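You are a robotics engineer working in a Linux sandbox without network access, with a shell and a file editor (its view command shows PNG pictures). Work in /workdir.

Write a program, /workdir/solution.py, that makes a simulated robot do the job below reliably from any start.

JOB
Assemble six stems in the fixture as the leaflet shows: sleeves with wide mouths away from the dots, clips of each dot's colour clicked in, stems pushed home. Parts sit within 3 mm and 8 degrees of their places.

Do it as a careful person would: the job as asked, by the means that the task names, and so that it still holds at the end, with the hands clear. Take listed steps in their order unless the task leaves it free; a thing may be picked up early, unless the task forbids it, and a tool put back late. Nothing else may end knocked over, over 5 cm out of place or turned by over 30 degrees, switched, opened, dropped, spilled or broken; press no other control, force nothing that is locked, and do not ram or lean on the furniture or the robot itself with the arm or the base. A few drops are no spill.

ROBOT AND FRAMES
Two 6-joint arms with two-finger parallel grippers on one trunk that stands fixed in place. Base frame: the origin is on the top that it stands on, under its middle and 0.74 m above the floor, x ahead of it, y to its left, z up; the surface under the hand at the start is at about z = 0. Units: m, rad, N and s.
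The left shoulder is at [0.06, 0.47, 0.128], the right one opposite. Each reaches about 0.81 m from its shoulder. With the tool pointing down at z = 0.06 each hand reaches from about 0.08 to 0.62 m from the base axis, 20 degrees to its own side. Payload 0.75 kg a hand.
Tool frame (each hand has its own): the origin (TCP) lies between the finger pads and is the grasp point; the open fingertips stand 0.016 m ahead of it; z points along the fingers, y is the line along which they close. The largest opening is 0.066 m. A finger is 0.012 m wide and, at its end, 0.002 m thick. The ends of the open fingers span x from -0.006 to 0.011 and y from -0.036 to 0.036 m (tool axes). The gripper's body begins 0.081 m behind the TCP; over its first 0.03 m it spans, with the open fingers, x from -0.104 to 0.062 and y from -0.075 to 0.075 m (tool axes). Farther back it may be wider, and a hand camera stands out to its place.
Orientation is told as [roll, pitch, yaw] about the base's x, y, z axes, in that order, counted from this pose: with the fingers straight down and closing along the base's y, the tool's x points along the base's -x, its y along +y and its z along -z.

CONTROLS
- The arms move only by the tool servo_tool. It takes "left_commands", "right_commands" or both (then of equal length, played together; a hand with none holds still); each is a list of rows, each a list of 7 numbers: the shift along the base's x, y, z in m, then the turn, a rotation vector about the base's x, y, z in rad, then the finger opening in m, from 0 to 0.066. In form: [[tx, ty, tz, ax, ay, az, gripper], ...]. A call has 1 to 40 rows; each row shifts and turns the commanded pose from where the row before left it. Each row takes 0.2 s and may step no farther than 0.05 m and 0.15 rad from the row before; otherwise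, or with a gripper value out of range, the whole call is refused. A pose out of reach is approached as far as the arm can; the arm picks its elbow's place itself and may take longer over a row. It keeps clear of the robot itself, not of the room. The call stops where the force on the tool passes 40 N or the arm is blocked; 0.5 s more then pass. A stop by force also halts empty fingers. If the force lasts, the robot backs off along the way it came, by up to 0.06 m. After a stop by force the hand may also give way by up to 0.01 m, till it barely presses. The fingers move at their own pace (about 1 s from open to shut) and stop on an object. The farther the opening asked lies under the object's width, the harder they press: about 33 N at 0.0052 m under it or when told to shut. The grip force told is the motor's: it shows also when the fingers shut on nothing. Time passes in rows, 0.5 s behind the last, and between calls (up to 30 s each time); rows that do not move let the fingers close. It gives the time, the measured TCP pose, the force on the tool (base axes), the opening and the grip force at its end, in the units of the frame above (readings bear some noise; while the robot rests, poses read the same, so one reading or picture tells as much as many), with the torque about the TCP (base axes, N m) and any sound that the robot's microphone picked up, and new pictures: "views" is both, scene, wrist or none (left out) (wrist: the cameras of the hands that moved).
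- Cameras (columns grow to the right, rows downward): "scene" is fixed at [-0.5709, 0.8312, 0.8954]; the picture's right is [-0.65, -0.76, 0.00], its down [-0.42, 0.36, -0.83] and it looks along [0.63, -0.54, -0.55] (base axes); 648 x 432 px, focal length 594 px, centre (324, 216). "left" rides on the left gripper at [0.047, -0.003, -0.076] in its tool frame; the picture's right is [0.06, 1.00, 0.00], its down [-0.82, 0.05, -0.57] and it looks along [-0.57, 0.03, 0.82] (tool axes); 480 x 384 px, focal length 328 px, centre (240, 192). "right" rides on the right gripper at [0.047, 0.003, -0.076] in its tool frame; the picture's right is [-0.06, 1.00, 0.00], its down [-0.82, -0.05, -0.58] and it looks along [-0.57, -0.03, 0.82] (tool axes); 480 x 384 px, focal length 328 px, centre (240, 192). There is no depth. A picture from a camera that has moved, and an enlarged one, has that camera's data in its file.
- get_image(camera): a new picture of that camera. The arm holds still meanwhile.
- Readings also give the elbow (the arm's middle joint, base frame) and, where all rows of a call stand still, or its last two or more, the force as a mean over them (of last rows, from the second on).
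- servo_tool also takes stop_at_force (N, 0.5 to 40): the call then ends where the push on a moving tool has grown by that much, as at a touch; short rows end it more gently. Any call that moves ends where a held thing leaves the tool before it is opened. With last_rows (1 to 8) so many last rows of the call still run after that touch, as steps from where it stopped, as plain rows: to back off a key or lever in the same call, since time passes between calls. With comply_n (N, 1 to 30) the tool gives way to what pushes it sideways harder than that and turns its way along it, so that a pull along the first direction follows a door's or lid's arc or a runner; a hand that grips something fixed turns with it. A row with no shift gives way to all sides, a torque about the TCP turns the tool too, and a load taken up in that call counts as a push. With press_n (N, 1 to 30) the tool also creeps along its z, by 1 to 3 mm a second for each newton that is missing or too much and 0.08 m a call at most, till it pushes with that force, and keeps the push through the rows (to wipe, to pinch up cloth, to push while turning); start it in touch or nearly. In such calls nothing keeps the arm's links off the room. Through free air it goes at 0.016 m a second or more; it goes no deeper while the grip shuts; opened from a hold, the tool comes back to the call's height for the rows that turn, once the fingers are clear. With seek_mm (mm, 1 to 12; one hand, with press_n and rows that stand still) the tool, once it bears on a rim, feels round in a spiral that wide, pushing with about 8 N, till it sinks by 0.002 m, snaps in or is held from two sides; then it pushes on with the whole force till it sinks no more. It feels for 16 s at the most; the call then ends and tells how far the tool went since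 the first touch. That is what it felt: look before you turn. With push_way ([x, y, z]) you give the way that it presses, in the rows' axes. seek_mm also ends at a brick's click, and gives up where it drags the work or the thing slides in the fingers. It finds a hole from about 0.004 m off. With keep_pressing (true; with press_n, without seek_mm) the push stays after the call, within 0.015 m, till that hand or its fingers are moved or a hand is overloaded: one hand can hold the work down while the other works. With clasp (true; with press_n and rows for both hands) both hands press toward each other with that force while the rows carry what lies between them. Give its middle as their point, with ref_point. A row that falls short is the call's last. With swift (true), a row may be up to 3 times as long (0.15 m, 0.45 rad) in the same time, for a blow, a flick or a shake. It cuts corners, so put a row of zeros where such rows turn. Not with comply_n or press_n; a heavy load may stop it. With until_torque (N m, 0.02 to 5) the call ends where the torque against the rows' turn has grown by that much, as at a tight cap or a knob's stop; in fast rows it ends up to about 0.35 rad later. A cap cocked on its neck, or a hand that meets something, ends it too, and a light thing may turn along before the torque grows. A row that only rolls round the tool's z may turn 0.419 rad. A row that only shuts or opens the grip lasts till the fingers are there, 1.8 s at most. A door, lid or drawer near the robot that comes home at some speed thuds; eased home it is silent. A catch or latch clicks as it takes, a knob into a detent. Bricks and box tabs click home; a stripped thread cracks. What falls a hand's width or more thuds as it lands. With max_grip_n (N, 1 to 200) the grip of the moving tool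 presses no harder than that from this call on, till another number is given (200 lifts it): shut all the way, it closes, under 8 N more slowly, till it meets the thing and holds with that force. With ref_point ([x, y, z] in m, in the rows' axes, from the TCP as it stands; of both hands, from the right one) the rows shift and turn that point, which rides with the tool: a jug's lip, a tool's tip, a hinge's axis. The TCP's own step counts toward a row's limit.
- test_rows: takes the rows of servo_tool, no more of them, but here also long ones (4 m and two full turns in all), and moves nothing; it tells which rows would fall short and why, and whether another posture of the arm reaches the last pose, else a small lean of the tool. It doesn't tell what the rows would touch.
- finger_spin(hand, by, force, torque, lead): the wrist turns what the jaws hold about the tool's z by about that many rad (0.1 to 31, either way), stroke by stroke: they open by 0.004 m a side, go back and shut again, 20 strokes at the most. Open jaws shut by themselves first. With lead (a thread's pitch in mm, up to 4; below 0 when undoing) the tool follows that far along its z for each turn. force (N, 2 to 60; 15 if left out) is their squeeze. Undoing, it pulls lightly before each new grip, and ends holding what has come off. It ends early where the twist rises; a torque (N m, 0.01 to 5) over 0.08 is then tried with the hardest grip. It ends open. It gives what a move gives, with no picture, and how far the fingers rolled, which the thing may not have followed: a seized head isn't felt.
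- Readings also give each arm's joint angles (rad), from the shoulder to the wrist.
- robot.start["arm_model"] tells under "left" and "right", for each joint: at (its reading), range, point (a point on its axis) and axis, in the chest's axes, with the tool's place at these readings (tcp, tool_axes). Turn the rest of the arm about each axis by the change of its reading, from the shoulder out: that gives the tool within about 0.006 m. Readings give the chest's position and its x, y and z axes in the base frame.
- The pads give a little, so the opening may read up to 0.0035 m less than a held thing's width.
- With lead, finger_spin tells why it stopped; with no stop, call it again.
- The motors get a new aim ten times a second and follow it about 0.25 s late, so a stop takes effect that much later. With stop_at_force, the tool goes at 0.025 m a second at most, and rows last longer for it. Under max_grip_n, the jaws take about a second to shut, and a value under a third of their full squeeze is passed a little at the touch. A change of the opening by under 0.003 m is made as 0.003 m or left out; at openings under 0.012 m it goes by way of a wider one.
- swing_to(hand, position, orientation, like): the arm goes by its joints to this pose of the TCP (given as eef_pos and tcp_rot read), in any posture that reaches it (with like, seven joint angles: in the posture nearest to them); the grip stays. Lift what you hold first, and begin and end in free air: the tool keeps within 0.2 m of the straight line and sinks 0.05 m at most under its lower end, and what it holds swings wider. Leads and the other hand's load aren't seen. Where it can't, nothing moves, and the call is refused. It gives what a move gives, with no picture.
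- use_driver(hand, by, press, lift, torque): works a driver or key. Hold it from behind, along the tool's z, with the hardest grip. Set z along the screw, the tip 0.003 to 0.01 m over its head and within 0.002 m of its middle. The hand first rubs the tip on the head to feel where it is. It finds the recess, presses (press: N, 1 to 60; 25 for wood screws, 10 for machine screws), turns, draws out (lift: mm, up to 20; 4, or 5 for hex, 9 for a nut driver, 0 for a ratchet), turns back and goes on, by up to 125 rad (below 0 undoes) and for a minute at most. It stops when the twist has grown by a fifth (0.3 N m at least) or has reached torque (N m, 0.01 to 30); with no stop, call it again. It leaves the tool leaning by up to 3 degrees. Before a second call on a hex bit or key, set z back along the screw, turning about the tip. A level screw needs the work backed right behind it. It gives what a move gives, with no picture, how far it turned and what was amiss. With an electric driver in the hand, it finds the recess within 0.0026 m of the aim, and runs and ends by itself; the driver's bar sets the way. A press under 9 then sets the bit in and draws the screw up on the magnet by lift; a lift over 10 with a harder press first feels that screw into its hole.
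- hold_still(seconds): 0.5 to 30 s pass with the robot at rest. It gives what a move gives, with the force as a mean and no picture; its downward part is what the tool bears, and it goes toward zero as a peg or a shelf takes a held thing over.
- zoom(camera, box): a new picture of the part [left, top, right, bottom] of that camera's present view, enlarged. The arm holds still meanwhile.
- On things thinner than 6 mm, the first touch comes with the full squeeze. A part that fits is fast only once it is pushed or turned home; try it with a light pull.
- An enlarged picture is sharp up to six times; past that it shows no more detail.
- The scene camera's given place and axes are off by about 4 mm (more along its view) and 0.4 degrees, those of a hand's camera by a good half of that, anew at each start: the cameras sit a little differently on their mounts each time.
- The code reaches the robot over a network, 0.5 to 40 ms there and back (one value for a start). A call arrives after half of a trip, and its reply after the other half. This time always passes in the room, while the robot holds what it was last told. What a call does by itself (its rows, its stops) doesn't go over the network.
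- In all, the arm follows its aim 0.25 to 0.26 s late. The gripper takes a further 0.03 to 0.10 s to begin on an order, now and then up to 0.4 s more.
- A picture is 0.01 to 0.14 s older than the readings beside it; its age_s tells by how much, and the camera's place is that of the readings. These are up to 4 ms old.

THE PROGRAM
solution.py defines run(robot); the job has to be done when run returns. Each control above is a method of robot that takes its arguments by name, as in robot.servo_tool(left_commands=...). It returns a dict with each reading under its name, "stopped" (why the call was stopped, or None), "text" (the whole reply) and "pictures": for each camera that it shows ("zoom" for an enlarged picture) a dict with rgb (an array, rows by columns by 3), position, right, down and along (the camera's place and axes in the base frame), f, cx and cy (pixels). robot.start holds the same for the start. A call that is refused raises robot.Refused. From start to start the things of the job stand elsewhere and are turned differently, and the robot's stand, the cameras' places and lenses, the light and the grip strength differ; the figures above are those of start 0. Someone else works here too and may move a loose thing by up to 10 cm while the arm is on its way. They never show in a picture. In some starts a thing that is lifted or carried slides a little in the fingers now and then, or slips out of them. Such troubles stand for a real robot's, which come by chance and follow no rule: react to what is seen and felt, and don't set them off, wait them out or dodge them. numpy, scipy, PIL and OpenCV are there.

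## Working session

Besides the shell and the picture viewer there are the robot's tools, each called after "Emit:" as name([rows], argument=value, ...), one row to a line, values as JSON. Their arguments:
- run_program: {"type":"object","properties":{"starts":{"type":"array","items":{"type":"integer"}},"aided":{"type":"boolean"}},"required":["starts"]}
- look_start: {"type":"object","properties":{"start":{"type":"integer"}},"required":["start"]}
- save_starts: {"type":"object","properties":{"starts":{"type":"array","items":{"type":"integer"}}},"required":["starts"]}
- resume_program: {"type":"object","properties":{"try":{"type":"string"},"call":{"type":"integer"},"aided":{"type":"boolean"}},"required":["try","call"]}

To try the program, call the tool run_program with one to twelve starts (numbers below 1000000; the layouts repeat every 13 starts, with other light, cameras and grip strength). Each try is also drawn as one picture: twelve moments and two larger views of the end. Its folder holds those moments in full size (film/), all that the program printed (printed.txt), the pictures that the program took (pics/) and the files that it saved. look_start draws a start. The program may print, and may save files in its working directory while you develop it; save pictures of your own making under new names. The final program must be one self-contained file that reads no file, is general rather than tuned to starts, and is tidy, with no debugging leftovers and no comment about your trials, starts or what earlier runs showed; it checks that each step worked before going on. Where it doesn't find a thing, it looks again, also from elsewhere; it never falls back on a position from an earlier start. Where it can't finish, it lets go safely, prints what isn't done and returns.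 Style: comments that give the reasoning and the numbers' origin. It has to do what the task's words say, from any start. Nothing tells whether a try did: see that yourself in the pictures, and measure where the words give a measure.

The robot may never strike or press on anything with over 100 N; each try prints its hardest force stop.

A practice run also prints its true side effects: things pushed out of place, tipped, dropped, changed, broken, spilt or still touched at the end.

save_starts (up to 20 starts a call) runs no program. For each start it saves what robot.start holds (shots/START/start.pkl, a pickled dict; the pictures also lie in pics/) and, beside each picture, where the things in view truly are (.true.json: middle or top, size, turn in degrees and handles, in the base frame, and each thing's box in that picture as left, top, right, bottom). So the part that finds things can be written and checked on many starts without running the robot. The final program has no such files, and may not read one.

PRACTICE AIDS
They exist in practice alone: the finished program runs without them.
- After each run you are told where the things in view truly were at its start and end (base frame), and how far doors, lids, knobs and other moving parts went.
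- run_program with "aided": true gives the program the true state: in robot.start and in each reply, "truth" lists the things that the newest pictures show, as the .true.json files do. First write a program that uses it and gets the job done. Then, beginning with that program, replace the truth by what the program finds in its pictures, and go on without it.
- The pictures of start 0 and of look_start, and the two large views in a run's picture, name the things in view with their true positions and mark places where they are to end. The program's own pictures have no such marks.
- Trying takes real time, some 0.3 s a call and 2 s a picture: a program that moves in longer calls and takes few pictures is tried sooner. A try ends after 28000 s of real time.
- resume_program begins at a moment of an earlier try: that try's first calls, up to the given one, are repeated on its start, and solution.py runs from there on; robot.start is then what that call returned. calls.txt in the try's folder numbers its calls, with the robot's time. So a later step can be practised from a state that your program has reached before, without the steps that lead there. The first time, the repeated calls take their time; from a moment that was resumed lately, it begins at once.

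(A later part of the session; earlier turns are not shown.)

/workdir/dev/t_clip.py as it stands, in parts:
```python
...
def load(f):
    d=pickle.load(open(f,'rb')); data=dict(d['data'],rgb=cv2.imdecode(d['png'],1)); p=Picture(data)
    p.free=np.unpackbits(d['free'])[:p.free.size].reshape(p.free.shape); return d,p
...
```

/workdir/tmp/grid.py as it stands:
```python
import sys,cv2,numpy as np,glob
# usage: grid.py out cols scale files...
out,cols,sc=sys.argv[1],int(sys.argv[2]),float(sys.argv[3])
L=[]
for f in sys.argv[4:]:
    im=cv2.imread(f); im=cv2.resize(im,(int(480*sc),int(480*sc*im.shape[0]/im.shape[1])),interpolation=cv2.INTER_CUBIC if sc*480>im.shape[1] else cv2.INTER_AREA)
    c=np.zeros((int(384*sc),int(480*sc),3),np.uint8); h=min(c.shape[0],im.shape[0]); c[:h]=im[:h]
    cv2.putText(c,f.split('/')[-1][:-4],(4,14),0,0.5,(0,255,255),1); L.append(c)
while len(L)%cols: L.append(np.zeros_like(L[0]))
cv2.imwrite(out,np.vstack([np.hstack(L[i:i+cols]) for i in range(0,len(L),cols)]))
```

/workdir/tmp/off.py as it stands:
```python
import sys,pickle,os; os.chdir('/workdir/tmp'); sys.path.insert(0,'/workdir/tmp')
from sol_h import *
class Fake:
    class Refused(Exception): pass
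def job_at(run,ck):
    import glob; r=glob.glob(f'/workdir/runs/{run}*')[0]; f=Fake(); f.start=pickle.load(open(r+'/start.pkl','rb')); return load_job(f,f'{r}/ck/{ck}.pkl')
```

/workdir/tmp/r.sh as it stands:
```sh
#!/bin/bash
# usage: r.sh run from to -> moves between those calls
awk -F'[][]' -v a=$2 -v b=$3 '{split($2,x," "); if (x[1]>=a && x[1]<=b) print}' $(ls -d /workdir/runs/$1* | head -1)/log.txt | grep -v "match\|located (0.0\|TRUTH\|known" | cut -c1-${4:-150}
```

```bash
cd /workdir; cat dev/p1_geom.py dev/p3_shapes.py
```

```text
from collections import namedtuple
from itertools import product

import cv2
import numpy as np
from scipy.linalg import block_diag
from scipy.spatial.transform import Rotation

# ----------------------------------------------------------------------------- poses
# Lengths are in mm throughout; only the calls to the robot use metres. A pose is a
# 4 x 4 matrix, a twist is [shift in mm, rotation vector in rad].

DEG = np.pi / 180
DOWN = np.diag([-1.0, 1.0, -1.0])       # the tool's axes at roll = pitch = yaw = 0


def pose(R=None, p=(0, 0, 0)):
    T = np.eye(4)
    T[:3, 3] = p
    if R is not None:
        T[:3, :3] = R
    return T


def shift(x=0.0, y=0.0, z=0.0):
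    return pose(None, (x, y, z))


def turn(x=0.0, y=0.0, z=0.0):
    return pose(cv2.Rodrigues(np.array([x, y, z], float))[0])


def inv(T):
    return pose(T[:3, :3].T, -T[:3, :3].T @ T[:3, 3])


def apply(T, points):
    return np.asarray(points, float) @ T[:3, :3].T + T[:3, 3]


def rotvec(T):
    return Rotation.from_matrix(T[:3, :3]).as_rotvec()


def twist(T):
    return np.r_[T[:3, 3], rotvec(T)]


def untwist(d):
    return shift(*d[:3]) @ turn(*d[3:])


def gap(A, B):
    """The twist in the base's axes that takes pose A to pose B."""
    return np.r_[B[:3, 3] - A[:3, 3], rotvec(B @ inv(A))]


def nudge(T, d):
    """Pose T moved by a twist in the base's axes."""
    return pose(turn(*d[3:])[:3, :3] @ T[:3, :3], T[:3, 3] + d[:3])


def heading(T):
    return np.arctan2(T[1, 0], T[0, 0])


def level(T, z=None):
    """Pose T laid flat, optionally at height z."""
    return shift(T[0, 3], T[1, 3], T[2, 3] if z is None else z) @ turn(z=heading(T))


def spread(x, y, z, roll, pitch, yaw):
    """Standard deviations of a pose along and about its own axes, from mm and degrees."""
    return np.array([x, y, z, roll * DEG, pitch * DEG, yaw * DEG])


def norm(v):
    return float(np.linalg.norm(v))


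def axes_pose(axes, p):
    U, _, V = np.linalg.svd(np.array(axes, float).T)    # the readings are rounded
    return pose(U @ V, p)


# ----------------------------------------------------------------------------- shapes

class Shape:
    """A rigid thing as the edges that show in a picture and the solids that hide them."""

    def __init__(self, colour=None):
        self.colour = colour
        self.faces = []                     # flat sides: the normal, and points with their shades
        self.marks = np.zeros((0, 6))       # points on sharp edges, with their tangents
        self.boxes = np.zeros((0, 2, 3))
        self.tubes = []                     # round bodies about x: x0, r0, x1, r1, points

    def line(self, a, b, count):
        a, b = np.array(a, float), np.array(b, float)
        points = a + np.outer((np.arange(count) + 0.5) / count, b - a)
        self._add(points, np.tile((b - a) / norm(b - a), (count, 1)))

    def chain(self, corners, counts):
        for i, count in enumerate(counts):
            self.line(corners[i], corners[(i + 1) % len(corners)], count)

    def arc(self, centre, u, v, radius, count, start=-180, end=180):
        a = (start + (end - start) * (np.arange(count)[:, None] + 0.5) / count) * DEG
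        self._add(centre + radius * (np.cos(a) * u + np.sin(a) * v), np.cos(a) * v - np.sin(a) * u)

    def ring(self, x, radius, count, half=180):
        """A circle about x, or the part of it within `half` degrees of the top."""
        self.arc(np.array([x, 0, 0]), np.array([0, 0, 1]), np.array([0, 1, 0]), radius, count, -half, half)

    def box(self, a, b):
        self.boxes = np.vstack([self.boxes, [[np.minimum(a, b), np.maximum(a, b)]]])

    def tube(self, x0, r0, x1, r1, count):
        self.tubes.append((x0, r0, x1, r1, count))

    def face(self, normal, *grids):
        """Each grid is lists of x, y and z, and the logarithm of its brightness there."""
        self.faces.append((np.array(normal), np.array([(*p, shade) for *axes, shade in grids for p in product(*axes)])))

    def _add(self, points, tangents):
        self.marks = np.vstack([self.marks, np.hstack([points, tangents])])

    def all_edges(self, eye):
        """The sharp edges and the outlines of the round bodies as seen from the eye."""
        rows = [self.marks]
        for x0, r0, x1, r1, count in self.tubes:
            slope = (r1 - r0) / (x1 - x0)
            cosine = (r0 + slope * (eye[0] - x0)) / np.hypot(eye[1], eye[2])
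            t = (np.arange(count)[:, None] + 0.5) / max(count, 1)
            for side in (-1, 1):
                a = np.arctan2(eye[2], eye[1]) + side * np.arccos(np.clip(cosine, -1, 1))
                along = np.array([1, slope * np.cos(a), slope * np.sin(a)])
                first = np.array([x0, r0 * np.cos(a), r0 * np.sin(a)])
                rows.append(np.hstack([first + t * (x1 - x0) * along, np.tile(along / norm(along), (count, 1))]))
        return np.vstack(rows)

    def edges(self, eye):
        rows = self.all_edges(eye)
        return rows[~self.hides(rows[:, :3], eye)]

    def hides(self, points, eye, margin=-0.3):
        """Which points a solid hides from the eye. Solids are grown by the margin: shrunk a
        little so as not to hide their own edges, grown to keep clear of another thing's."""
        way = eye - points
        way[np.abs(way) < 1e-6] = 1e-6
        hidden = np.zeros(len(points), bool)
        if len(self.boxes):
            a = (self.boxes[:, 0] - margin - points[:, None]) / way[:, None]
            b = (self.boxes[:, 1] + margin - points[:, None]) / way[:, None]
            near, far = np.minimum(a, b).max(2), np.maximum(a, b).min(2)
            hidden = ((far > near) & (far > 0)).any(1)
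        for x0, r0, x1, r1, _ in self.tubes:
            a = (min(x0, x1) - margin - points[:, 0]) / way[:, 0]
            b = (max(x0, x1) + margin - points[:, 0]) / way[:, 0]
            near, far = np.maximum(np.minimum(a, b), 0), np.maximum(a, b)
            closest = -(points[:, 1:] * way[:, 1:]).sum(1) / (way[:, 1:] ** 2).sum(1)
            across = points[:, 1:] + np.clip(closest, near, far)[:, None] * way[:, 1:]
            hidden |= (far > near) & (np.hypot(*across.T) < min(r0, r1) + margin)
        return hidden


# ----------------------------------------------------------------------------- the things
# All sizes are the things' own, measured in close-up pictures. The world is the fixture's
# frame: origin on the table under its middle, x along the row of bays, the dots towards -y.

PITCH = 48.0                                # from bay to bay
PLATE, BEAM, POSTS = 12.0, 29.6, 45.4       # heights of the fixture's three levels
DOT_Y, DOT_RADIUS = -72.0, 8.4
SLEEVE_AXIS = 12.5                          # above whatever a sleeve lies on
STEM_AXIS, CLIP_MIDDLE = 5.5, 3.5           # likewise
SEAT = 42.5                                 # height of a seated sleeve's axis
POCKET = 3.0                                # the pocket's middle, along the sleeve
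RACK = 16.5                                 # height of the board on which the clips wait


def bay_x(bay):
    return PITCH * (bay - 2.5)


def fixture_shape():
    shape = Shape()
    shape.box((-149.5, -99.3, 0), (149.5, 67.6, PLATE))
    shape.chain([(-149.5, -99.3, PLATE), (149.5, -99.3, PLATE), (149.5, 67.6, PLATE), (-149.5, 67.6, PLATE)],
                [50, 30, 50, 30])
    for x in map(bay_x, range(6)):
        shape.arc(np.array([x, DOT_Y, PLATE]), *np.eye(3)[:2], DOT_RADIUS, 16)
        shape.box((x - 7.9, -56, PLATE), (x + 7.9, 56, BEAM))
        for sx in (-1, 1):
            shape.line((x + sx * 7.9, -40.15, BEAM), (x + sx * 7.9, 40.15, BEAM), 16)
            for sy in (-1, 1):
                def at(across, along, z):
                    return x + sx * across, sy * along, z
                # A block under each end of the beam carries two L-shaped posts.
                shape.box(at(0, 40.15, PLATE), at(19.4, 56, BEAM))
                shape.box(at(15.15, 40.15, PLATE), at(19.4, 56, POSTS))
                shape.box(at(11.95, 51.7, PLATE), at(19.4, 56, POSTS))
                outline = [(19.4, 56), (11.95, 56), (11.95, 51.7), (15.15, 51.7), (15.15, 40.15), (19.4, 40.15)]
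                shape.chain([at(a, b, POSTS) for a, b in outline], [3, 1, 1, 4, 1, 6])
                shape.chain([at(0, 56, PLATE), at(19.4, 56, PLATE), at(19.4, 56, POSTS)], [4, 6])
                shape.chain([at(7.9, 40.15, PLATE), at(19.4, 40.15, PLATE), at(19.4, 40.15, POSTS)], [2, 6])
                shape.chain([at(0, 56, BEAM), at(11.95, 56, BEAM), at(11.95, 56, POSTS)], [3, 3])
                shape.line(at(7.9, 40.15, BEAM), at(15.15, 40.15, BEAM), 2)
    return shape


def sleeve_shape():
    """x runs from the wide mouth to the narrow one, and the clip's pocket faces up."""
    shape = Shape("grey")
    wide, waist, narrow, rib = 13.4, 11.65, 11.95, 13.4
    near, far, floor, rails = -6.5, 12.4, 8.7, 10.85        # the pocket
    for end, radius, mouth in ((-1, wide, 9.5), (1, narrow, 8.0)):
        shape.tube(end * 51, radius - 1.3, end * 49.7, radius, 1)
        shape.ring(end * 49.7, radius, 24)
        shape.ring(end * 51, radius - 1.3, 24)
        shape.ring(end * 51, mouth, 20)
    shape.tube(-49.7, wide, -11.15, wide, 14)
    shape.tube(-11.15, waist, near, waist, 2)
    shape.tube(far, waist, 24, waist, 0)
    shape.tube(24, narrow, 49.7, narrow, 10)
    shape.ring(-11.15, wide, 30)
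    shape.ring(-11.15, waist, 24)
    for a, b in ((14.55, 17.1), (21.3, 23.95)):
        shape.tube(a, rib, b, rib, 0)
        shape.ring(a, rib, 28)
        shape.ring(b, rib, 28)
    shape.box((near, -8, -8), (far, 8, floor))
    for x in (near, far):
        shape.ring(x, waist, 6, 30)
        shape.line((x, -6.4, floor), (x, 6.4, floor), 5)
    for s in (-1, 1):
        for a, b in ((-13.9, -11.3), (14.55, 17.1), (21.3, 23.95)):     # lugs at the sides
            shape.box((a, 0, -3.3), (b, s * 16.55, 3.3))
            for z in (-3.3, 3.3):
                shape.chain([(a, s * 13, z), (a, s * 16.55, z), (b, s * 16.55, z), (b, s * 13, z)], [2, 2, 2])
            for x in (a, b):
                shape.line((x, s * 16.55, 3.3), (x, s * 16.55, -3.3), 2)
        shape.box((near, s * 6.4, 0), (far, s * 8.2, rails))
        shape.chain([(near, s * 6.4, rails), (far, s * 6.4, rails), (far, s * 8.2, rails), (near, s * 8.2, rails)],
                    [8, 1, 8, 1])
        shape.line((near, s * 6.4, floor), (far, s * 6.4, floor), 6)
    return shape


def stem_shape():
    """x runs from the forked head to the tip; the fork's slot is upright."""
    shape = Shape("orange")
    profile = [(108, 2.7), (106, 4.5), (-68.8, 4.5), (-72.3, 7.0), (-75.9, 5.8), (-85.0, 5.8)]
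    for a, b, count in zip(profile, profile[1:], (2, 45, 2, 2, 4)):
        shape.tube(*a, *b, count)
    # The long sides say nothing about where the stem ends, so the few edges across it count more.
    shape.ring(108, 2.7, 30)
    shape.ring(106, 4.5, 50)
    shape.ring(-72.3, 7.0, 16, 90)
    for a, b, y0, y1, z, counts in ((-85.0, -92.9, -8.2, 8.2, 5.0, [2, 6, 2, 6]),       # the collar
                                    (-92.9, -108, 2.9, 7.25, 4.8, [5, 2, 5]),           # the prongs
                                    (-92.9, -108, -2.9, -7.25, 4.8, [5, 2, 5])):
        shape.box((a, y0, -z), (b, y1, z))
        for s in (-1, 1):
            shape.chain([(a, y0, s * z), (b, y0, s * z), (b, y1, s * z), (a, y1, s * z)], counts)
        for y in (y0, y1):
            shape.line((b, y, -z), (b, y, z), 3)
    return shape


def clip_shape(colour):
    """Two rails with a back wall and a floor; the roller sits between them at +x."""
    shape = Shape(colour)
    x, y, z, inner, back, roller = 8.5, 5.4, 3.5, 3.7, -5.4, 1.6
    shape.box((-x, -y, -z), (back, y, z))
    shape.box((-x, -y, -z), (roller, y, -1.5))
    shape.box((roller, -y, -1), (7, y, 1))
    shape.line((back, -inner, z), (back, inner, z), 5)
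    shape.line((7, -inner, 0), (7, inner, 0), 4)
    for level_z in (1, -z):
        shape.line((roller, -inner, level_z), (roller, inner, level_z), 5)
    for s in (-1, 1):
        shape.box((-x, s * inner, -z), (x, s * y, z))
        shape.line((-x, -y, s * z), (-x, y, s * z), 7)
        shape.chain([(-x, s * y, z), (-x, s * y, -z), (x, s * y, -z), (x, s * y, z)], [4, 10, 4, 10])
        shape.chain([(roller, s * inner, -z), (x, s * inner, -z), (x, s * inner, z), (back, s * inner, z)], [4, 4, 8])
        shape.face((0, s, 0), ((-7, -3.5, 0, 3.5, 7), [s * y], (-2, 0, 2), 0))
    rails, between = ((-7, -2.5, 2.5, 7), (-4.5, 4.5)), (-2, 0, 2)
    shape.face((0, 0, 1), (*rails, [z], 0), ([-7.2], between, [z], 0), ((-3.5, -2, -0.5), between, [2], -0.55),
               ((3.3, 4.8), (-1.8, 1.8), [2.3], -0.05))
    shape.face((0, 0, -1), (*rails, [-z], 0), ((-7, -4.5, -2, 0), between, [-z], 0), ((3.8, 5.3), (-1.8, 1.8), [-2], -0.2))
    shape.face((-1, 0, 0), ([-x], (-3.5, 0, 3.5), between, 0))
    shape.face((1, 0, 0), ([x], (-4.5, 4.5), between, 0), ([7], (-1.8, 1.8), (-1, 1), -0.1))
    return shape


def leaflet_shape():
    """The origin is the middle of its foot; it leans back by 30 degrees."""
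    shape = Shape()
    shape.chain([(0, 210, 0), (151, 210, 263), (151, -210, 263), (0, -210, 0)], [40] * 4)
    return shape


def finger_shape(opening):
    """The fingers' sharp outlines in the hand's frame."""
    shape = Shape()
    for s in (-1, 1):
        y = opening / 2
        shape.chain([(-22.97, s * (y + 5.03), -50), (-4.97, s * y, 0), (4.97, s * y, 0), (4.97, s * (y + 1.78), 0),
                     (9.92, s * (y + 13), -25)], [25, 10, 2, 16])
    return shape


def finger_shadows(opening):
    """Two polygons in the hand's frame that cover all that the camera sees of the fingers."""
    outline = np.array([(-30, 7, -70), (-5, 0, 0), (5, 0, 0), (5, 1.8, 0), (14, 21, -44), (15, 70, -44), (-30, 70, -70)])
    return [(outline + (0, opening / 2, 0)) * (1, s, 1) for s in (-1, 1)]


FIXTURE, LEAFLET = fixture_shape(), leaflet_shape()
```

```bash
cd /workdir; cat dev/x12.py; cat tmp/seat.py; cat tmp/sum.sh; cat tmp/ed.py; ls runs | tail -12; grep -h "text" runs/035_start*/log.txt | sed 's/.*text/text/' | cut -c1-200 | sed 's/[0-9.]\+/N/g' | sort | uniq -c | sort -rn | head
```

```text
def main(robot):
    job = load_job(robot, '/workdir/runs/030_start8/ck/sleeve0.pkl')
    for b, offs in ((0, [(0,0),(2,2),(-2,-2),(-2,2),(2,-2)]), (5, [(0,0),(2,2),(-2,-2),(-2,2),(2,-2)]), (3, [(2,2),(-2,-2),(-2,2),(2,-2)])):
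      bay = job.bays[b]
      for dx, dy in offs:
        try:
            arm = job.fetch(SLEEVE, [bay.seat, bay.seat @ shift(z=26) @ turn(y=-TILT)])
            job.bring(arm, bay.seat @ turn(y=-TILT), bay, 50)
            job.seat_sleeve(arm, bay.seat @ shift(dx, dy)); w = arm.width
            job.let_go(arm, 30)
            job.check_sleeve(arm, job.look_at(arm, bay.seat[:3, 3] + 20 * arm.hand[:3, 0] * (1, 1, 0), CRUISE), bay)
            job.plan.loose.append(Part(SLEEVE, bay.sleeve)); bay.sleeve = None
            log('RESULT', b, dx, dy, f'w{w:.1f}', brief('sleeve'))
        except Mishap: job.recover()
import re,sys,glob
for r in sys.argv[1:]:
  for d in sorted(glob.glob(f'/workdir/runs/{r}*')):
    print('==',d[-12:]); step=None; seq=None
    for l in open(d+'/log.txt'):
        m=re.search(r'STEP (\w+) (\d)',l)
        if m: step=m.groups()
        m=re.search(r'^\[(\d+) .*held .* -> \(([-\d.]+),([-\d.]+),([-\d.]+)\|([-\d.]+),([-\d.]+),([-\d.]+)',l)
        if m and abs(float(m[2]))<12 and step[0]=='sleeve': seq=[f'b{step[1]} [{m[1]}] p{float(m[6]):.0f} y{m[3]} r{m[5]} w{float(m[7])%180 if float(m[7])%180<90 else float(m[7])%180-180:.1f}']
        m=re.search(r'go \(([-\d.]+),([-\d.]+),([-\d.]+)\|.*\) off \[(.*)\]',l)
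        if m and seq is not None and float(m[3])<60:
            o=list(map(float,m[4].split())); seq.append(f'{float(m[3]):.0f}:{o[0]:+.1f},{o[1]:+.1f},{o[2]:+.1f}')
        if seq and ('MISHAP' in l or re.search(r'\] g42 | g42  ->',l)):
            print(seq[0],' '.join(seq[-5:]),'CAUGHT' if 'MISHAP' in l else 'ok'); seq=None
#!/bin/bash
# usage: sum.sh run  -> terse account of every start of that run
for d in /workdir/runs/$1_*; do echo "== $(basename $d) $(tail -1 $d/log.txt)"; awk '/ STEP /{st=$4 $5} /MISHAP/{sub(/MISHAP/,""); print "  " st, $0} /SHUNT/{print "  " st, $1, "shunt", $4, $5, $6, $7} /located NONE/{print "  " st, $1, "none", $6}' $d/log.txt | cut -c1-110 | head -${2:-12}; grep -A30 Traceback $d/printed.txt | tail -3; done
def sub(f,a,b):
    f='/workdir/dev/'+{1:'p1_geom',2:'p2_vision',3:'p3_shapes',4:'p4_arm',5:'p5_plan',6:'p6_job'}.get(f,f)+'.py'
    s=open(f).read(); assert s.count(a)==1,(f,a,s.count(a)); open(f,'w').write(s.replace(a,b))
def between(f,a,b,new):
    f='/workdir/dev/'+{1:'p1_geom',2:'p2_vision',3:'p3_shapes',4:'p4_arm',5:'p5_plan',6:'p6_job'}.get(f,f)+'.py'
    s=open(f).read(); assert s.count(a)==1,(f,a,s.count(a)); i=s.index(a); j=s.index(b,i) if b else len(s); open(f,'w').write(s[:i]+new+s[j:])
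030_start8
031_start8
032_start8
033_start8
034_start1
034_start3
034_start4
034_start8
035_start0
035_start1
035_start3
035_start8
```

```bash
cd /workdir; grep -h "reach" runs/035_start*/log.txt | cut -c1-420 | head -12; echo; grep -h "reach" runs/035_start*/log.txt | wc -l; grep -c "" runs/035_start*/log.txt; python3 - <<'E'
import pickle
f=open('/workdir/runs/035_start3/raw.pkl','rb')
n=0
while True:
    try: c,k,r=pickle.load(f)
    except EOFError: break
    if any('reach' in str(a)+str(b) for a,b in r.items()):
        print(c,{a:b for a,b in r.items() if 'reach' in str(a)+str(b)}); n+=1
        if n>4: break
E
```

```text
[72 189s]   l 2 [ -6.6  -4.9 -53.7] g66  -> [165.2 -19.5  91.3] F [0.9, -0.8, 3.5] w65.9 {'left hand out of reach, approached as far as the arm can': "row 1 (row 1: the arm would meet the robot's body; short by 0.017 m and 0.0 rad)"}
[79 197s]   l 3 [ -1.9 -12.2  -8.5] g42  -> [162.2 -22.8  46.1] F [0.7, 3.1, 0.8] w42.2 {'left hand out of reach, approached as far as the arm can': "row 2 (row 2: the arm would meet the robot's body; short by 0.007 m and 0.0 rad)"}
[80 198s]   l 3 [ -3.1  -6.  -19.9] g42  -> [161.3 -23.5  46.3] F [-0.8, 3.9, 0.8] w42.2 {'left hand out of reach, approached as far as the arm can': "row 1 (row 1: the arm would meet the robot's body; short by 0.007 m and 0.0 rad)"}
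[81 198s]   l 4 [ -3.6  -0.2 -25.3] g42  -> [161.3 -23.7  46.3] F [0.5, -1.3, 0.9] w42.2 {'left hand out of reach, approached as far as the arm can': "row 1 (row 1: the arm would meet the robot's body; short by 0.006 m and 0.017 rad)"}
[82 199s]   l 3 [ -2.4  -5.  -20.3] g42  -> [161.3 -23.7  46.2] F [0.5, -1.5, 1.6] w42.2 {'left hand out of reach, approached as far as the arm can': "row 1 (row 1: the arm would meet the robot's body; short by 0.007 m and 0.0 rad)"}
[83 200s]   l 3 [ -2.4  -5.  -20.2] g42  -> [161.3 -24.2  46.2] F [0.0, 0.4, 1.2] w42.2 {'left hand out of reach, approached as far as the arm can': "row 1 (row 1: the arm would meet the robot's body; short by 0.006 m and 0.0 rad)"}
[84 200s]   l 3 [ -2.4  -4.5 -20.2] g42  -> [161.3 -24.2  46.1] F [0.1, 0.3, 1.6] w42.2 {'left hand out of reach, approached as far as the arm can': "row 1 (row 1: the arm would meet the robot's body; short by 0.007 m and 0.0 rad)"}
[85 201s]   l 5 [ -1.4 -11.9 -23.8] g42  -> [161.2 -24.2  46. ] F [0.3, 0.7, 1.0] w42.2 {'left hand out of reach, approached as far as the arm can': "row 1 (row 1: the arm would meet the robot's body; short by 0.007 m and 0.017 rad)"}
[86 202s]   l 5 [ -3.8  -1.8 -33.9] g42  -> [160.1 -23.3  33.3] F [-0.1, 0.8, 2.3] w42.2 {'left hand out of reach, approached as far as the arm can': "row 3 (row 3: the arm would meet the robot's body; short by 0.004 m and 0.0 rad)"}
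[87 203s]   l 3 [ -1.5  -7.7 -16.2] g42  -> [160.2 -23.6  33.2] F [0.1, -0.7, 2.2] w42.2 {'left hand out of reach, approached as far as the arm can': "row 1 (row 1: the arm would meet the robot's body; short by 0.006 m and 0.0 rad)"}
[93 212s]   l 3 [-10.3 -10.3 -72.3] g66  -> [159.5 -19.2  53.2] F [0.2, -0.7, 2.2] w65.9 {'left hand out of reach, approached as far as the arm can': "row 3 (row 3: the arm would meet the robot's body; short by 0.007 m and 0.0 rad)"}
[95 213s]   l 4 [  0.7 -13.2 -15.4] g42  -> [159.5 -19.2  52.9] F [1.0, -0.9, 2.5] w42.2 {'left hand out of reach, approached as far as the arm can': "row 1 (row 1: the arm would meet the robot's body; short by 0.007 m and 0.017 rad)"}

55
runs/035_start0/log.txt:3056
runs/035_start1/log.txt:3030
runs/035_start3/log.txt:3155
runs/035_start8/log.txt:2717
556 {'right hand out of reach, approached as far as the arm can': "row 3 (row 3: the arm would meet the robot's body; short by 0.004 m and 0.0 rad)"}
782 {'right hand out of reach, approached as far as the arm can': "row 3 (row 3: the arm would meet the robot's body; short by 0.004 m and 0.0 rad)"}
836 {'right hand out of reach, approached as far as the arm can': "row 3 (row 3: the arm would meet the robot's body; short by 0.004 m and 0.0 rad)"}
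910 {'right hand out of reach, approached as far as the arm can': "row 3 (row 3: the arm would meet the robot's body; short by 0.007 m and 0.0 rad)"}
912 {'right hand out of reach, approached as far as the arm can': "row 2 (row 2: the arm would meet the robot's body; short by 0.009 m and 0.0 rad)"}
```

```bash
cd /workdir; python3 - <<'E'
import pickle,glob,numpy as np
np.set_printoptions(suppress=True,precision=2,linewidth=200)
for d in sorted(glob.glob('runs/0[23]*/raw.pkl')):
    f=open(d,'rb'); bad=[]; ok=[]
    while True:
        try: c,k,r=pickle.load(f)
        except Exception: break
        s='left' if 'left_commands' in k else 'right'
        q=np.array(r[s+'_joint angles'])[[0,1,3,4,5,6]]
        m=[b for a,b in r.items() if 'reach' in str(a)]
        (bad if m else ok).append((c,s,q,m,r[s+'_eef_pos']))
    if not ok: continue
    mx=max(ok,key=lambda o:o[2][0])
    print(d[5:16],'max ok',mx[1],mx[2],np.array(mx[4])*1000)
    last=-9
    for c,s,q,m,p in bad:
        if c-last>12: print('    bad',c,s,q,np.array(p)*1000,m[0][13:90])
        last=c
E
```

```text
020_start7/ max ok left [ 1.16  0.14  2.06  0.27  0.63 -0.58] [195.1  85.8  53.1]
021_start7/ max ok left [ 1.2   0.17  1.82  0.14  0.94 -0.43] [194.3  64.7  95.5]
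022_start7/ max ok right [ 1.34 -0.22  1.92  0.03  1.45  1.59] [ 121.3 -185.9  197.3]
    bad 26 right [ 1.33 -0.21  1.84  0.04  1.51  1.56] [ 120.4 -180.9  215.6]  the arm would meet the robot's body; short by 0.004 m and 0.0 rad)
    bad 48 left [ 1.33 -0.09  1.76  0.07  1.48  1.77] [124.7 147.1 201.8]  the arm would meet the robot's body; short by 0.018 m and 0.0 rad)
    bad 303 right [ 1.33 -0.22  1.91  0.04  1.45  1.57] [ 120.6 -185.5  199.6]  the arm would meet the robot's body; short by 0.013 m and 0.035 rad)
    bad 395 right [ 1.34 -0.22  1.91  0.03  1.45  1.58] [ 121.2 -185.4  197.6]  the arm would meet the robot's body; short by 0.014 m and 0.035 rad)
    bad 735 right [ 1.34 -0.22  1.91  0.03  1.45  1.58] [ 121.5 -184.5  199.1]  the arm would meet the robot's body; short by 0.014 m and 0.035 rad)
023_start7/ max ok left [ 0.12 -0.04  1.67 -0.    1.52  0.12] [402.9 429.2 214. ]
024_start7/ max ok left [ 0.12 -0.04  1.67 -0.    1.52  0.12] [402.9 429.2 214. ]
026_start7/ max ok left [ 1.21  0.24  1.81  0.1   0.96 -0.41] [192.7  68.2  70.4]
027_start2/ max ok right [1.34 0.18 2.06 0.23 1.08 0.75] [  94.8 -155.2   33.2]
    bad 279 right [1.33 0.18 2.06 0.23 1.08 0.75] [  94.9 -155.3   33.5]  the arm would meet the robot's body; short by 0.005 m and 0.0 rad)
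027_start5/ max ok right [ 1.31  0.47  1.36 -0.01  1.07 -0.27] [198.   38.9  97.9]
    bad 431 right [ 0.3  -0.58  2.7   0.25  0.92 -1.22] [ 205.5 -382.9   61.3]  the arm would meet the robot's body; short by 0.018 m and 0.0 rad)
027_start7/ max ok left [ 1.3   0.18  1.22 -0.21  1.68 -1.91] [213.1  77.8 270.5]
027_start8/ max ok right [1.34 0.07 2.41 0.76 1.04 2.67] [  -2.3 -219.2   29.7]
    bad 231 right [1.33 0.07 2.4  0.75 1.04 2.68] [  -0.4 -219.    31.7]  the arm would meet the robot's body; short by 0.006 m and 0.0 rad)
028_start5/ max ok right [1.07 0.79 0.85 0.01 1.4  2.63] [331.4  35.2  76.2]
029_start5/ max ok right [ 1.31  0.06  2.17 -0.98  1.11  0.52] [ 287.1 -194.1  108.8]
030_start5/ max ok left [ 1.32 -0.06  2.1  -0.18  1.28 -0.65] [161.4 214.3 100.2]
    bad 526 right [ 0.62  0.79  1.05  0.2   2.19 -2.62] [ 358.  -216.4   93.4] 0: joint 5 at its end (1 is at the shoulder); short by 0.007 m and 0.122 rad)
030_start8/ max ok right [ 1.31  0.56  1.33 -0.05  1.23 -0.24] [195.    8.8  54.8]
031_start8/ max ok right [ 1.29  0.49  1.33  0.03  1.1  -0.29] [199.4  39.8  98.9]
032_start8/ max ok right [ 1.31  0.61  1.23 -0.04  1.4  -0.25] [194.4   2.5  59.9]
033_start8/ max ok right [ 1.31  0.64  1.18 -0.04  1.43 -0.26] [195.5   7.1  58.7]
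034_start1/ max ok left [ 1.34  0.19  1.76 -0.07  1.43  2.85] [154.5 135.7 106. ]
034_start3/ max ok right [ 1.32 -0.14  2.37  0.13  0.8  -0.68] [ 112.1 -197.3   51.6]
034_start4/ max ok right [ 1.32  0.53  1.31 -0.02  1.26 -0.3 ] [186.7  14.6  76.1]
034_start8/ max ok right [ 1.33  0.42  1.4  -0.08  1.24 -0.17] [188.4  -2.1 104.7]
035_start0/ max ok left [1.34 0.53 1.56 0.12 0.85 2.68] [158.  -24.8  13.5]
    bad 72 left [ 1.33  0.43  1.44  0.07  1.1  -0.41] [165.2 -19.5  91.3]  the arm would meet the robot's body; short by 0.017 m and 0.0 rad)
    bad 400 right [ 0.62 -0.04  2.59  0.7   1.15 -2.57] [ 109.3 -290.6   35.6]  the arm would meet the robot's body; short by 0.006 m and 0.0 rad)
035_start1/ max ok right [ 1.34  0.53  1.24  0.01  1.4  -0.24] [169.7   8.1  97.4]
    bad 128 left [ 1.33  0.16  1.77 -0.07  1.43  2.84] [154.7 139.6 113.2] 5: the arm would meet the robot's body; short by 0.004 m and 0.017 rad)
035_start3/ max ok right [ 1.31  0.15  1.24 -0.23  1.68 -1.89] [211.2 -82.9 275.2]
    bad 556 right [ 0.34 -0.52  2.74  0.65  1.03 -1.96] [ 158.2 -325.7   65.2]  the arm would meet the robot's body; short by 0.004 m and 0.0 rad)
    bad 782 right [ 0.33 -0.52  2.75  0.66  1.02 -1.96] [ 159.  -325.5   64.5]  the arm would meet the robot's body; short by 0.004 m and 0.0 rad)
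    bad 836 right [ 0.33 -0.5   2.73  0.66  1.02 -1.97] [ 162.8 -324.8   65.1]  the arm would meet the robot's body; short by 0.004 m and 0.0 rad)
    bad 910 right [ 0.28 -0.5   2.73  0.65  1.06  1.15] [ 164.5 -330.    67.5]  the arm would meet the robot's body; short by 0.007 m and 0.0 rad)
    bad 946 right [ 0.1  -0.64  2.6   0.31  1.28  1.25] [ 184.  -398.3  101.5]  the arm would meet the robot's body; short by 0.014 m and 0.017 rad)
035_start8/ max ok right [ 1.34  0.19  2.25  0.73  1.07 -0.43] [   9.4 -179.9   24.6]
    bad 284 right [ 1.33  0.18  2.25  0.73  1.07 -0.42] [   9.9 -179.4   26.7]  the arm would meet the robot's body; short by 0.004 m and 0.0 rad)
    bad 446 right [ 0.18 -0.42  2.68  0.49  0.91  1.38] [ 214.6 -365.8   50.6]  the arm would meet the robot's body; short by 0.004 m and 0.017 rad)
    bad 511 right [ 0.29 -0.47  2.63  0.15  0.97  1.74] [ 216.9 -397.9   57.6]  the arm would meet the robot's body; short by 0.007 m and 0.0 rad)
```

```bash
cd /workdir; ls shots | tr '\n' ' '; ls shots/0 shots/0/pics | head -20; python3 - <<'E'
import json,glob,numpy as np,os
for s in sorted(os.listdir('shots'),key=lambda x:int(x) if x.isdigit() else -1):
    fs=glob.glob(f'shots/{s}/**/*scene*.true.json',recursive=True)
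    if not fs: continue
    t=json.load(open(fs[0]))
    t=t if isinstance(t,list) else t.get('things',t)
    for x in t:
        if 'fixture' in x['name']:
            c=np.array(x['centre'])*1000; a=np.radians(x['yaw'])
            print(s,c.round(),x['yaw'])
E
```

```text
0 1 10 11 12 2 3 4 5 6 7 8 9 shots/0:
pics
start.pkl

shots/0/pics:
000_left.json
000_left.png
000_left.true.json
000_right.json
000_right.png
000_right.true.json
000_scene.json
000_scene.png
000_scene.true.json
```

```bash
cd /workdir; grep -h PREPARED runs/0[23]*/log.txt | cut -c1-130; cat dev/t_lay.py | head -40
```

```text
[51 90s] PREPARED ['red', 'blue', 'green', 'blue', 'green', 'red'] 24 (318.5,-4.3,0.8|-0.0,-0.0,-1.0) (314.2,3.2,0.5|-0.0,-0.0,-0.
[49 100s] PREPARED ['red', 'blue', 'green', 'blue', 'green', 'red'] 19 (311.9,1.8,0.9|-0.0,-0.0,-0.1) (311.7,-0.1,1.0|-0.0,-0.1,-0
[49 99s] PREPARED ['red', 'blue', 'green', 'blue', 'green', 'red'] 19 (314.0,2.8,0.6|-0.0,-0.0,0.1) (312.2,3.2,0.4|-0.0,-0.1,0.6) 
[49 99s] PREPARED ['red', 'blue', 'green', 'blue', 'green', 'red'] 19 (318.3,-4.4,0.8|-0.0,0.0,-1.0) (314.2,2.9,0.5|-0.0,-0.0,-0.4
[49 102s] PREPARED ['red', 'blue', 'green', 'blue', 'green', 'red'] 19 (314.3,2.1,0.4|-0.0,0.0,-0.0) (313.8,0.4,0.2|0.0,-0.0,0.3) 
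[71 119s] PREPARED rbgbgr 18 (314.6,4.0,0.5|-0.0,-0.0,-0.2) (313.0,3.4,0.5|-0.0,-0.1,0.5) [('sl', 50, -231, 12, 0.55), ('gr', -153
[71 126s] PREPARED rbgbgr 21 (314.4,0.4,0.7|-0.0,-0.0,0.3) (313.7,-0.3,0.3|-0.0,-0.0,0.4) [('sl', 182, -181, 13, 0.46), ('gr', -10
[66 130s] PREPARED rbgbgr 19 (367.8,0.1,0.3|-0.0,0.0,-0.1) (368.0,-0.1,0.2|0.0,0.0,-0.1) [('sl', 89, -143, 12, 0.65), ('sl', 125, 
[67 142s] PREPARED rbgbgr 18 (366.0,-1.8,0.2|0.0,0.0,-0.0) (362.4,1.0,-0.3|0.0,0.0,0.3) [('sl', 2, -254, 12, 0.51), ('sl', -79, -4
[73 141s] PREPARED rbgbgr 20 (302.6,2.3,0.5|-0.0,0.0,0.2) (302.5,5.3,0.3|-0.0,0.0,-0.3) [('sl', -43, -193, 12, 0.64), ('bl', -137,
[70 141s] PREPARED rbgbgr 22 (314.5,1.8,0.6|-0.0,0.0,0.0) (313.9,0.3,0.3|0.0,-0.0,0.2) [('gr', -99, -351, 20, 0.67), ('bl', -102, 
[69 167s] PREPARED rbgbgr 19 (342.2,13.8,0.0|-0.0,-0.0,1.5) (357.0,1.4,2.5|0.0,0.0,-1.0) [('sl', 52, -188, 12, 0.57), ('sl', 174, 
[71 177s] PREPARED rbgbgr 20 (368.0,0.1,0.4|-0.0,0.0,0.0) (368.0,0.5,0.5|0.0,0.0,-0.1) [('sl', 87, -144, 12, 0.65), ('sl', 122, -2
[66 178s] PREPARED rbgbgr 19 (367.3,-1.8,0.2|0.0,0.1,-0.0) (363.1,1.6,-0.2|0.0,0.0,0.4) [('re', -234, -235, 20, 0.65), ('bl', -221
[66 171s] PREPARED rbgbgr 20 (314.6,2.2,0.2|-0.0,0.0,0.0) (314.1,0.5,-0.1|0.0,-0.0,0.3) [('gr', -99, -350, 20, 0.62), ('bl', -100,
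import sys,json; sys.path.insert(0,'/workdir/tmp')
from off import *
def layout(i, fx=340):
    f=Fake(); f.start=pickle.load(open(f'/workdir/shots/{i}/start.pkl','rb')); j=Job(f); T={}
    for c in ('scene','left','right'):
        for t in json.load(open(f'/workdir/shots/{i}/pics/000_{c}.true.json'))['things']: T[(t['name'],tuple(t['centre']))]=t
    base=shift(-fx)
    for a in j.arms: a.base=base
    j.plan.bench = [(np.eye(4), (-150, -100, -20), (150, 68, PLATE)), (np.eye(4), (-141, -58, 0), (141, 58, 62))]
    j.plan.room = [(shift(175) @ turn(y=30 * DEG), (0, -210, 0), (60, 210, 304)), (shift(365), (0, -2000, 0), (500, 2000, 2000))]
    for t in T.values():
        n=t['name'].split()[-1]; P=base@tpose(t)
        if n=='board':
            for k in range(6): j.plan.loose.append(Part(CLIPS['red'], level(P@shift(38*(k-2.5)),20)@turn(z=0), RACK))
        elif n in('sleeve','stem'): j.plan.loose.append(Part(SLEEVE if n=='sleeve' else STEM,P,0))
    j.plan.bench += [(part.ground, (-22, -26, -40), (22, 26, -3)) for part in j.plan.loose if part.floor]
    return j
if __name__=='__main__':
  for i in map(int,sys.argv[1:]):
    j=layout(i); pl=j.plan; out=[]
    for kind in (CLIPS['red'],):
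      for b in (0,3,5):
        seat=j.bays[b].seat; holds=pl.holds(kind,[shift(z=z)@seat@shift(POCKET,0,15.7) for z in (0,20)]); row=[]
        for p in [p for p in pl.loose if p.kind is kind]:
            g,a=pl.useful_grasp(p,holds,8)
            if a: row.append(f'{g.cost:.0f}')
            else:
                g,a=pl.grasp(p,dict.fromkeys(j.arms,makeshifts(kind))); row.append(f's{g.cost:.0f}')
        out.append(' '.join(row))
    print(i,' | '.join(out),flush=True)
```

```bash
cd /workdir; grep -h FINAL runs/03*/log.txt | python3 -c "
import sys,ast
for l in sys.stdin:
    t=ast.literal_eval(l[l.index('FINAL')+6:])
    for k in ('ste','sle','cli'): print(k,[(a[1][1],a[1][2],a[2],a[3]) for a in t if a[0].endswith(k)])
    print()
"; grep -n "stem is stuck" -B14 runs/035_start1/log.txt | grep -v "^[0-9]*-\[[0-9]* [0-9]*s\]   [lr] " | cut -c1-170 | head -40
```

```text
ste [(-31, 40, -90.0, 0), (-31, 40, -91.0, 0), (-31, 40, -91.0, 0), (-31, 40, -90.0, 0), (-31, 40, -90.0, 0), (-31, 40, -90.0, 0)]
sle [(1, 43, -90.0, 0), (1, 43, -90.0, 0), (1, 43, -90.0, 0), (1, 43, -91.0, 0), (1, 43, -90.0, 0), (1, 43, -90.0, 0)]
cli [(-2, 55, -91.0, 0), (-2, 55, -89.0, 0), (-2, 55, -89.0, 0), (-2, 55, -89.0, 0)]

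ste [(-31, 40, -90.0, 0), (-31, 40, -90.0, 0), (-31, 40, -90.0, 0), (-31, 40, -90.0, 0), (-31, 40, -90.0, 0), (-31, 40, -90.0, 0)]
sle [(1, 43, -90.0, 0), (1, 43, -90.0, 0), (1, 43, -90.0, 0), (1, 43, -90.0, 0), (1, 43, -90.0, 0), (1, 43, -90.0, 0)]
cli [(-2, 55, -90.0, 0), (-2, 55, -89.0, 0), (-2, 55, -88.0, 0), (-2, 55, -91.0, 0)]

ste [(-31, 40, -90.0, 0), (-31, 40, -90.0, 0), (-31, 40, -90.0, 0), (-31, 40, -90.0, 0), (-31, 40, -90.0, 0), (-31, 40, -90.0, 0)]
sle [(1, 43, -90.0, 0), (1, 43, -90.0, 0), (1, 43, -90.0, 0), (1, 43, -90.0, 0), (1, 43, -90.0, 0), (1, 43, -90.0, 0)]
cli [(-2, 55, -88.0, 0), (-2, 55, -91.0, 0), (-2, 55, -92.0, 0), (-2, 55, -92.0, 0)]

ste [(-31, 40, -90.0, 0), (-31, 40, -90.0, 0), (-31, 40, -90.0, 0), (-31, 40, -90.0, 0), (-31, 40, -90.0, 0), (-31, 40, -90.0, 0)]
sle [(1, 43, -90.0, 0), (1, 43, -90.0, 0), (1, 43, -90.0, 0), (1, 43, -90.0, 0), (1, 43, -90.0, 0), (1, 43, -90.0, 0)]
cli [(-2, 55, -90.0, 0), (-2, 55, -90.0, 0), (-2, 55, -91.0, 0), (-2, 55, -89.0, 0)]

ste [(-32, 40, -90.0, 0), (-31, 40, -90.0, 0), (-31, 40, -90.0, 0), (-31, 40, -90.0, 0), (-31, 40, -90.0, 0), (-31, 40, -90.0, 0)]
sle [(1, 43, -90.0, 0), (1, 43, -90.0, 0), (1, 43, -90.0, 0), (1, 43, -90.0, 0), (1, 43, -90.0, 0), (1, 43, -90.0, 0)]
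cli [(-2, 55, -90.0, 0), (-2, 55, -90.0, 0), (-2, 55, -90.0, 0), (-2, 55, -89.0, 0)]

2587-[848 1128s]    match sleeve pic848 score 0.71 n 202 d [ 0.2  0.7  1.6 -0.3 -0.2  0.2] wh 0.82 m 100 0.15s
2588-[848 1128s]   located (24.3,0.2,42.7|1.1,-0.3,-90.3) score 0.71 hand (24.8,220.2,36.4|0.2,-12.3,-90.5)
2590-[849 1130s]   go (25.6,212.6,37.9|0.0,-12.8,-90.3) off [-0.5  0.3 -0.5]
2592-[850 1130s]   go (25.5,205.6,37.9|0.0,-12.8,-90.3) off [-0.3  0.3  0.7]
2594-[851 1132s]   go (25.5,198.6,37.9|0.0,-12.8,-90.3) off [ 1.6  2.3 -0.3]
2596-[852 1133s]   go (25.5,190.6,37.9|0.0,-12.8,-90.3) off [ 3.9 10.4 -2.4]
2598-[853 1134s]   go (25.6,212.9,37.9|0.0,-12.8,-90.3) off [ -2.9 -12.2   3.9]
2600-[854 1136s]   go (25.6,227.9,37.9|0.0,-12.8,-90.3) off [-1.8 -3.   0.7]
2601:[854 1136s] MISHAP the stem is stuck
--
2623-[862 1144s]    match sleeve pic862 score 0.65 n 238 d [ 0.2 -0.2  1.3 -0.7 -0.1 -0.3] wh 0.97 m 100 0.12s
2624-[862 1144s]   located (24.4,-0.7,42.9|1.1,-0.2,-89.6) score 0.65 hand (23.0,220.2,38.4|0.2,-13.3,-89.9)
2626-[863 1146s]   go (23.1,211.5,39.0|-0.0,-13.2,-89.6) off [-1.3  0.1 -0.9]
2628-[864 1146s]   go (23.1,204.5,39.0|-0.0,-13.2,-89.6) off [-0.4  1.   0. ]
2630-[865 1147s]   go (23.2,197.5,39.0|-0.0,-13.2,-89.6) off [ 3.1  3.  -0.8]
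2632-[866 1148s]   go (23.3,189.5,39.0|-0.0,-13.2,-89.6) off [ 4.4 11.2 -2.6]
2634-[867 1149s]   go (23.1,212.5,39.0|-0.0,-13.2,-89.6) off [ -3.  -12.4   4. ]
2636-[868 1151s]   go (23.0,227.5,39.0|-0.0,-13.2,-89.6) off [-3.6 -5.8  1.7]
2637:[868 1151s] MISHAP the stem is stuck
```

```bash
cd /workdir; tmp/r.sh 035_start1 836 880 190 | grep -v "^\[[0-9]* [0-9]*s\]   [lr] " | cut -c1-200; cat tmp/ov.sh; tmp/ov.sh 035_start1 3 0.6 848 862 876
```

```text
[839 1117s]   felt True (2.6,389.9,2.7|0.0,-11.9,-85.4)
[841 1119s]   go (1.7,389.0,19.0|-0.2,-12.1,-85.5) off [ 0.9 -0.7  2.2]
[842 1120s]   go (1.6,403.2,90.0|-0.1,-12.3,-85.7) off [ 1.8 -2.4 -1.5]
[843 1123s]   go (29.5,56.1,89.6|-0.0,-12.1,-90.1) off [ 3.3  6.2 -4.9]
[844 1123s]   held (46.7,0.0,-6.0|0.0,12.1,0.0) -> (44.9,-0.2,-4.9|0.0,12.7,0.1)
[844 1123s]   located (24.1,0.2,42.6|1.4,-0.3,-90.4) score 0.64 hand (32.7,61.9,84.4|0.1,-10.7,-90.1)
[845 1126s]   go (26.0,248.1,68.5|0.0,-12.7,-90.4) off [ 1.5 -0.3  6.6]
[846 1128s]   go (25.9,233.1,38.5|0.0,-12.7,-90.4) off [ 0.1  1.  -0.4]
[847 1128s]   go (25.8,221.1,38.5|0.0,-12.7,-90.4) off [-0.7 -1.1 -1.2]
[848 1128s]   held (45.1,0.0,-4.2|0.0,11.9,0.0) -> (44.6,-0.3,-4.1|0.0,12.8,0.1)
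[848 1128s]   located (24.3,0.2,42.7|1.1,-0.3,-90.3) score 0.71 hand (24.8,220.2,36.4|0.2,-12.3,-90.5)
[849 1130s]   go (25.6,212.6,37.9|0.0,-12.8,-90.3) off [-0.5  0.3 -0.5]
[850 1130s]   go (25.5,205.6,37.9|0.0,-12.8,-90.3) off [-0.3  0.3  0.7]
[851 1132s]   go (25.5,198.6,37.9|0.0,-12.8,-90.3) off [ 1.6  2.3 -0.3]
[852 1133s]   go (25.5,190.6,37.9|0.0,-12.8,-90.3) off [ 3.9 10.4 -2.4]
[853 1134s]   go (25.6,212.9,37.9|0.0,-12.8,-90.3) off [ -2.9 -12.2   3.9]
[854 1136s]   go (25.6,227.9,37.9|0.0,-12.8,-90.3) off [-1.8 -3.   0.7]
[854 1136s] MISHAP the stem is stuck
[856 1137s]   go (24.1,237.1,90.0|-0.0,-13.3,-90.9) off [ 0.9 -1.   0.2]
[857 1139s]   go (29.5,55.8,87.9|0.0,-12.8,-90.3) off [ 0.7  2.3 -4.1]
[858 1139s]   held (44.5,0.0,-4.6|0.0,13.4,0.0) -> (44.6,0.0,-6.2|0.1,13.2,0.3)
[858 1139s]   located (24.4,-0.6,42.8|1.7,-0.2,-89.4) score 0.71 hand (30.0,58.0,83.8|-0.0,-12.2,-90.5)
[859 1142s]   go (21.8,247.2,69.6|-0.0,-13.2,-89.7) off [ 2.9 -1.6  7.3]
[860 1143s]   go (22.0,232.2,39.6|-0.0,-13.2,-89.7) off [-0.1  1.2 -0.3]
[861 1144s]   go (22.1,220.2,39.6|-0.0,-13.2,-89.7) off [ 0.8 -0.1 -0.4]
[862 1144s]   held (44.8,0.0,-5.6|0.0,12.4,0.0) -> (44.1,-0.3,-5.3|0.0,13.2,0.0)
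[862 1144s]   located (24.4,-0.7,42.9|1.1,-0.2,-89.6) score 0.65 hand (23.0,220.2,38.4|0.2,-13.3,-89.9)
[863 1146s]   go (23.1,211.5,39.0|-0.0,-13.2,-89.6) off [-1.3  0.1 -0.9]
[864 1146s]   go (23.1,204.5,39.0|-0.0,-13.2,-89.6) off [-0.4  1.   0. ]
[865 1147s]   go (23.2,197.5,39.0|-0.0,-13.2,-89.6) off [ 3.1  3.  -0.8]
[866 1148s]   go (23.3,189.5,39.0|-0.0,-13.2,-89.6) off [ 4.4 11.2 -2.6]
[867 1149s]   go (23.1,212.5,39.0|-0.0,-13.2,-89.6) off [ -3.  -12.4   4. ]
[868 1151s]   go (23.0,227.5,39.0|-0.0,-13.2,-89.6) off [-3.6 -5.8  1.7]
[868 1151s] MISHAP the stem is stuck
[870 1152s]   go (19.4,233.8,90.0|0.1,-13.8,-90.4) off [ 1.7 -0.9 -0.2]
[871 1154s]   go (21.4,288.9,90.0|-0.0,-13.2,-90.7) off [1.3 0.7 2.2]
[872 1155s]   go (21.1,272.5,20.1|-0.0,-13.2,-90.7) off [-0.5  1.5 -1. ]
[873 1156s]   go (21.1,268.0,9.2|-0.0,-13.2,-90.7) off [-0.6 -0.1 -1.2]
[874 1157s]   go (21.1,268.0,4.2|-0.0,-13.2,-90.7) off [ 0.3 -0.6  1.3]
[875 1158s]   go (21.1,268.0,1.2|0.1,-13.1,-90.7) off [-0.5 -0.3  1.6]
[876 1158s]   go (21.1,268.0,1.2|-0.0,-12.9,-90.7) off [-0.3 -0.5  1.6]
[877 1159s]   go (21.1,268.0,1.2|-0.0,-12.9,-90.7) off [-0.  -0.8  1.5]
[880 1162s]   go (22.2,273.1,32.1|0.3,-13.3,-91.0) off [-0.9 -0.9 -6.2]
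[880 1162s]  CHOSE ('stem', '(20.2,223.8,5.5|0.0,0.0,-90.7)', 'left', 0.0, '(-48.3,0.0,-3.0|0.0,-12.0,0.0)', 'square')
#!/bin/bash
# usage: ov.sh run_dir_glob cols scale n1 n2 ...
r=$(ls -d /workdir/runs/$1* | head -1); c=$2; s=$3; shift 3
python3 /workdir/tmp/grid.py /workdir/tmp/a.png $c $s $(for n in "$@"; do if [ -f $r/o/$n.jpg ]; then echo $r/o/$n.jpg; elif [ -f $r/$n.jpg ]; then echo $r/$n.jpg; else echo $r/$n.png; fi; done)[ WARN:0@0.029] global loadsave.cpp:275 findDecoder imread_('/workdir/runs/035_start1/876.png'): can't open/read file: check file path/integrity
Traceback (most recent call last):
  File "/workdir/tmp/grid.py", line 6, in <module>
    im=cv2.imread(f); im=cv2.resize(im,(int(480*sc),int(480*sc*im.shape[0]/im.shape[1])),interpolation=cv2.INTER_CUBIC if sc*480>im.shape[1] else cv2.INTER_AREA)
                                                               ^^^^^^^^
AttributeError: 'NoneType' object has no attribute 'shape'
```

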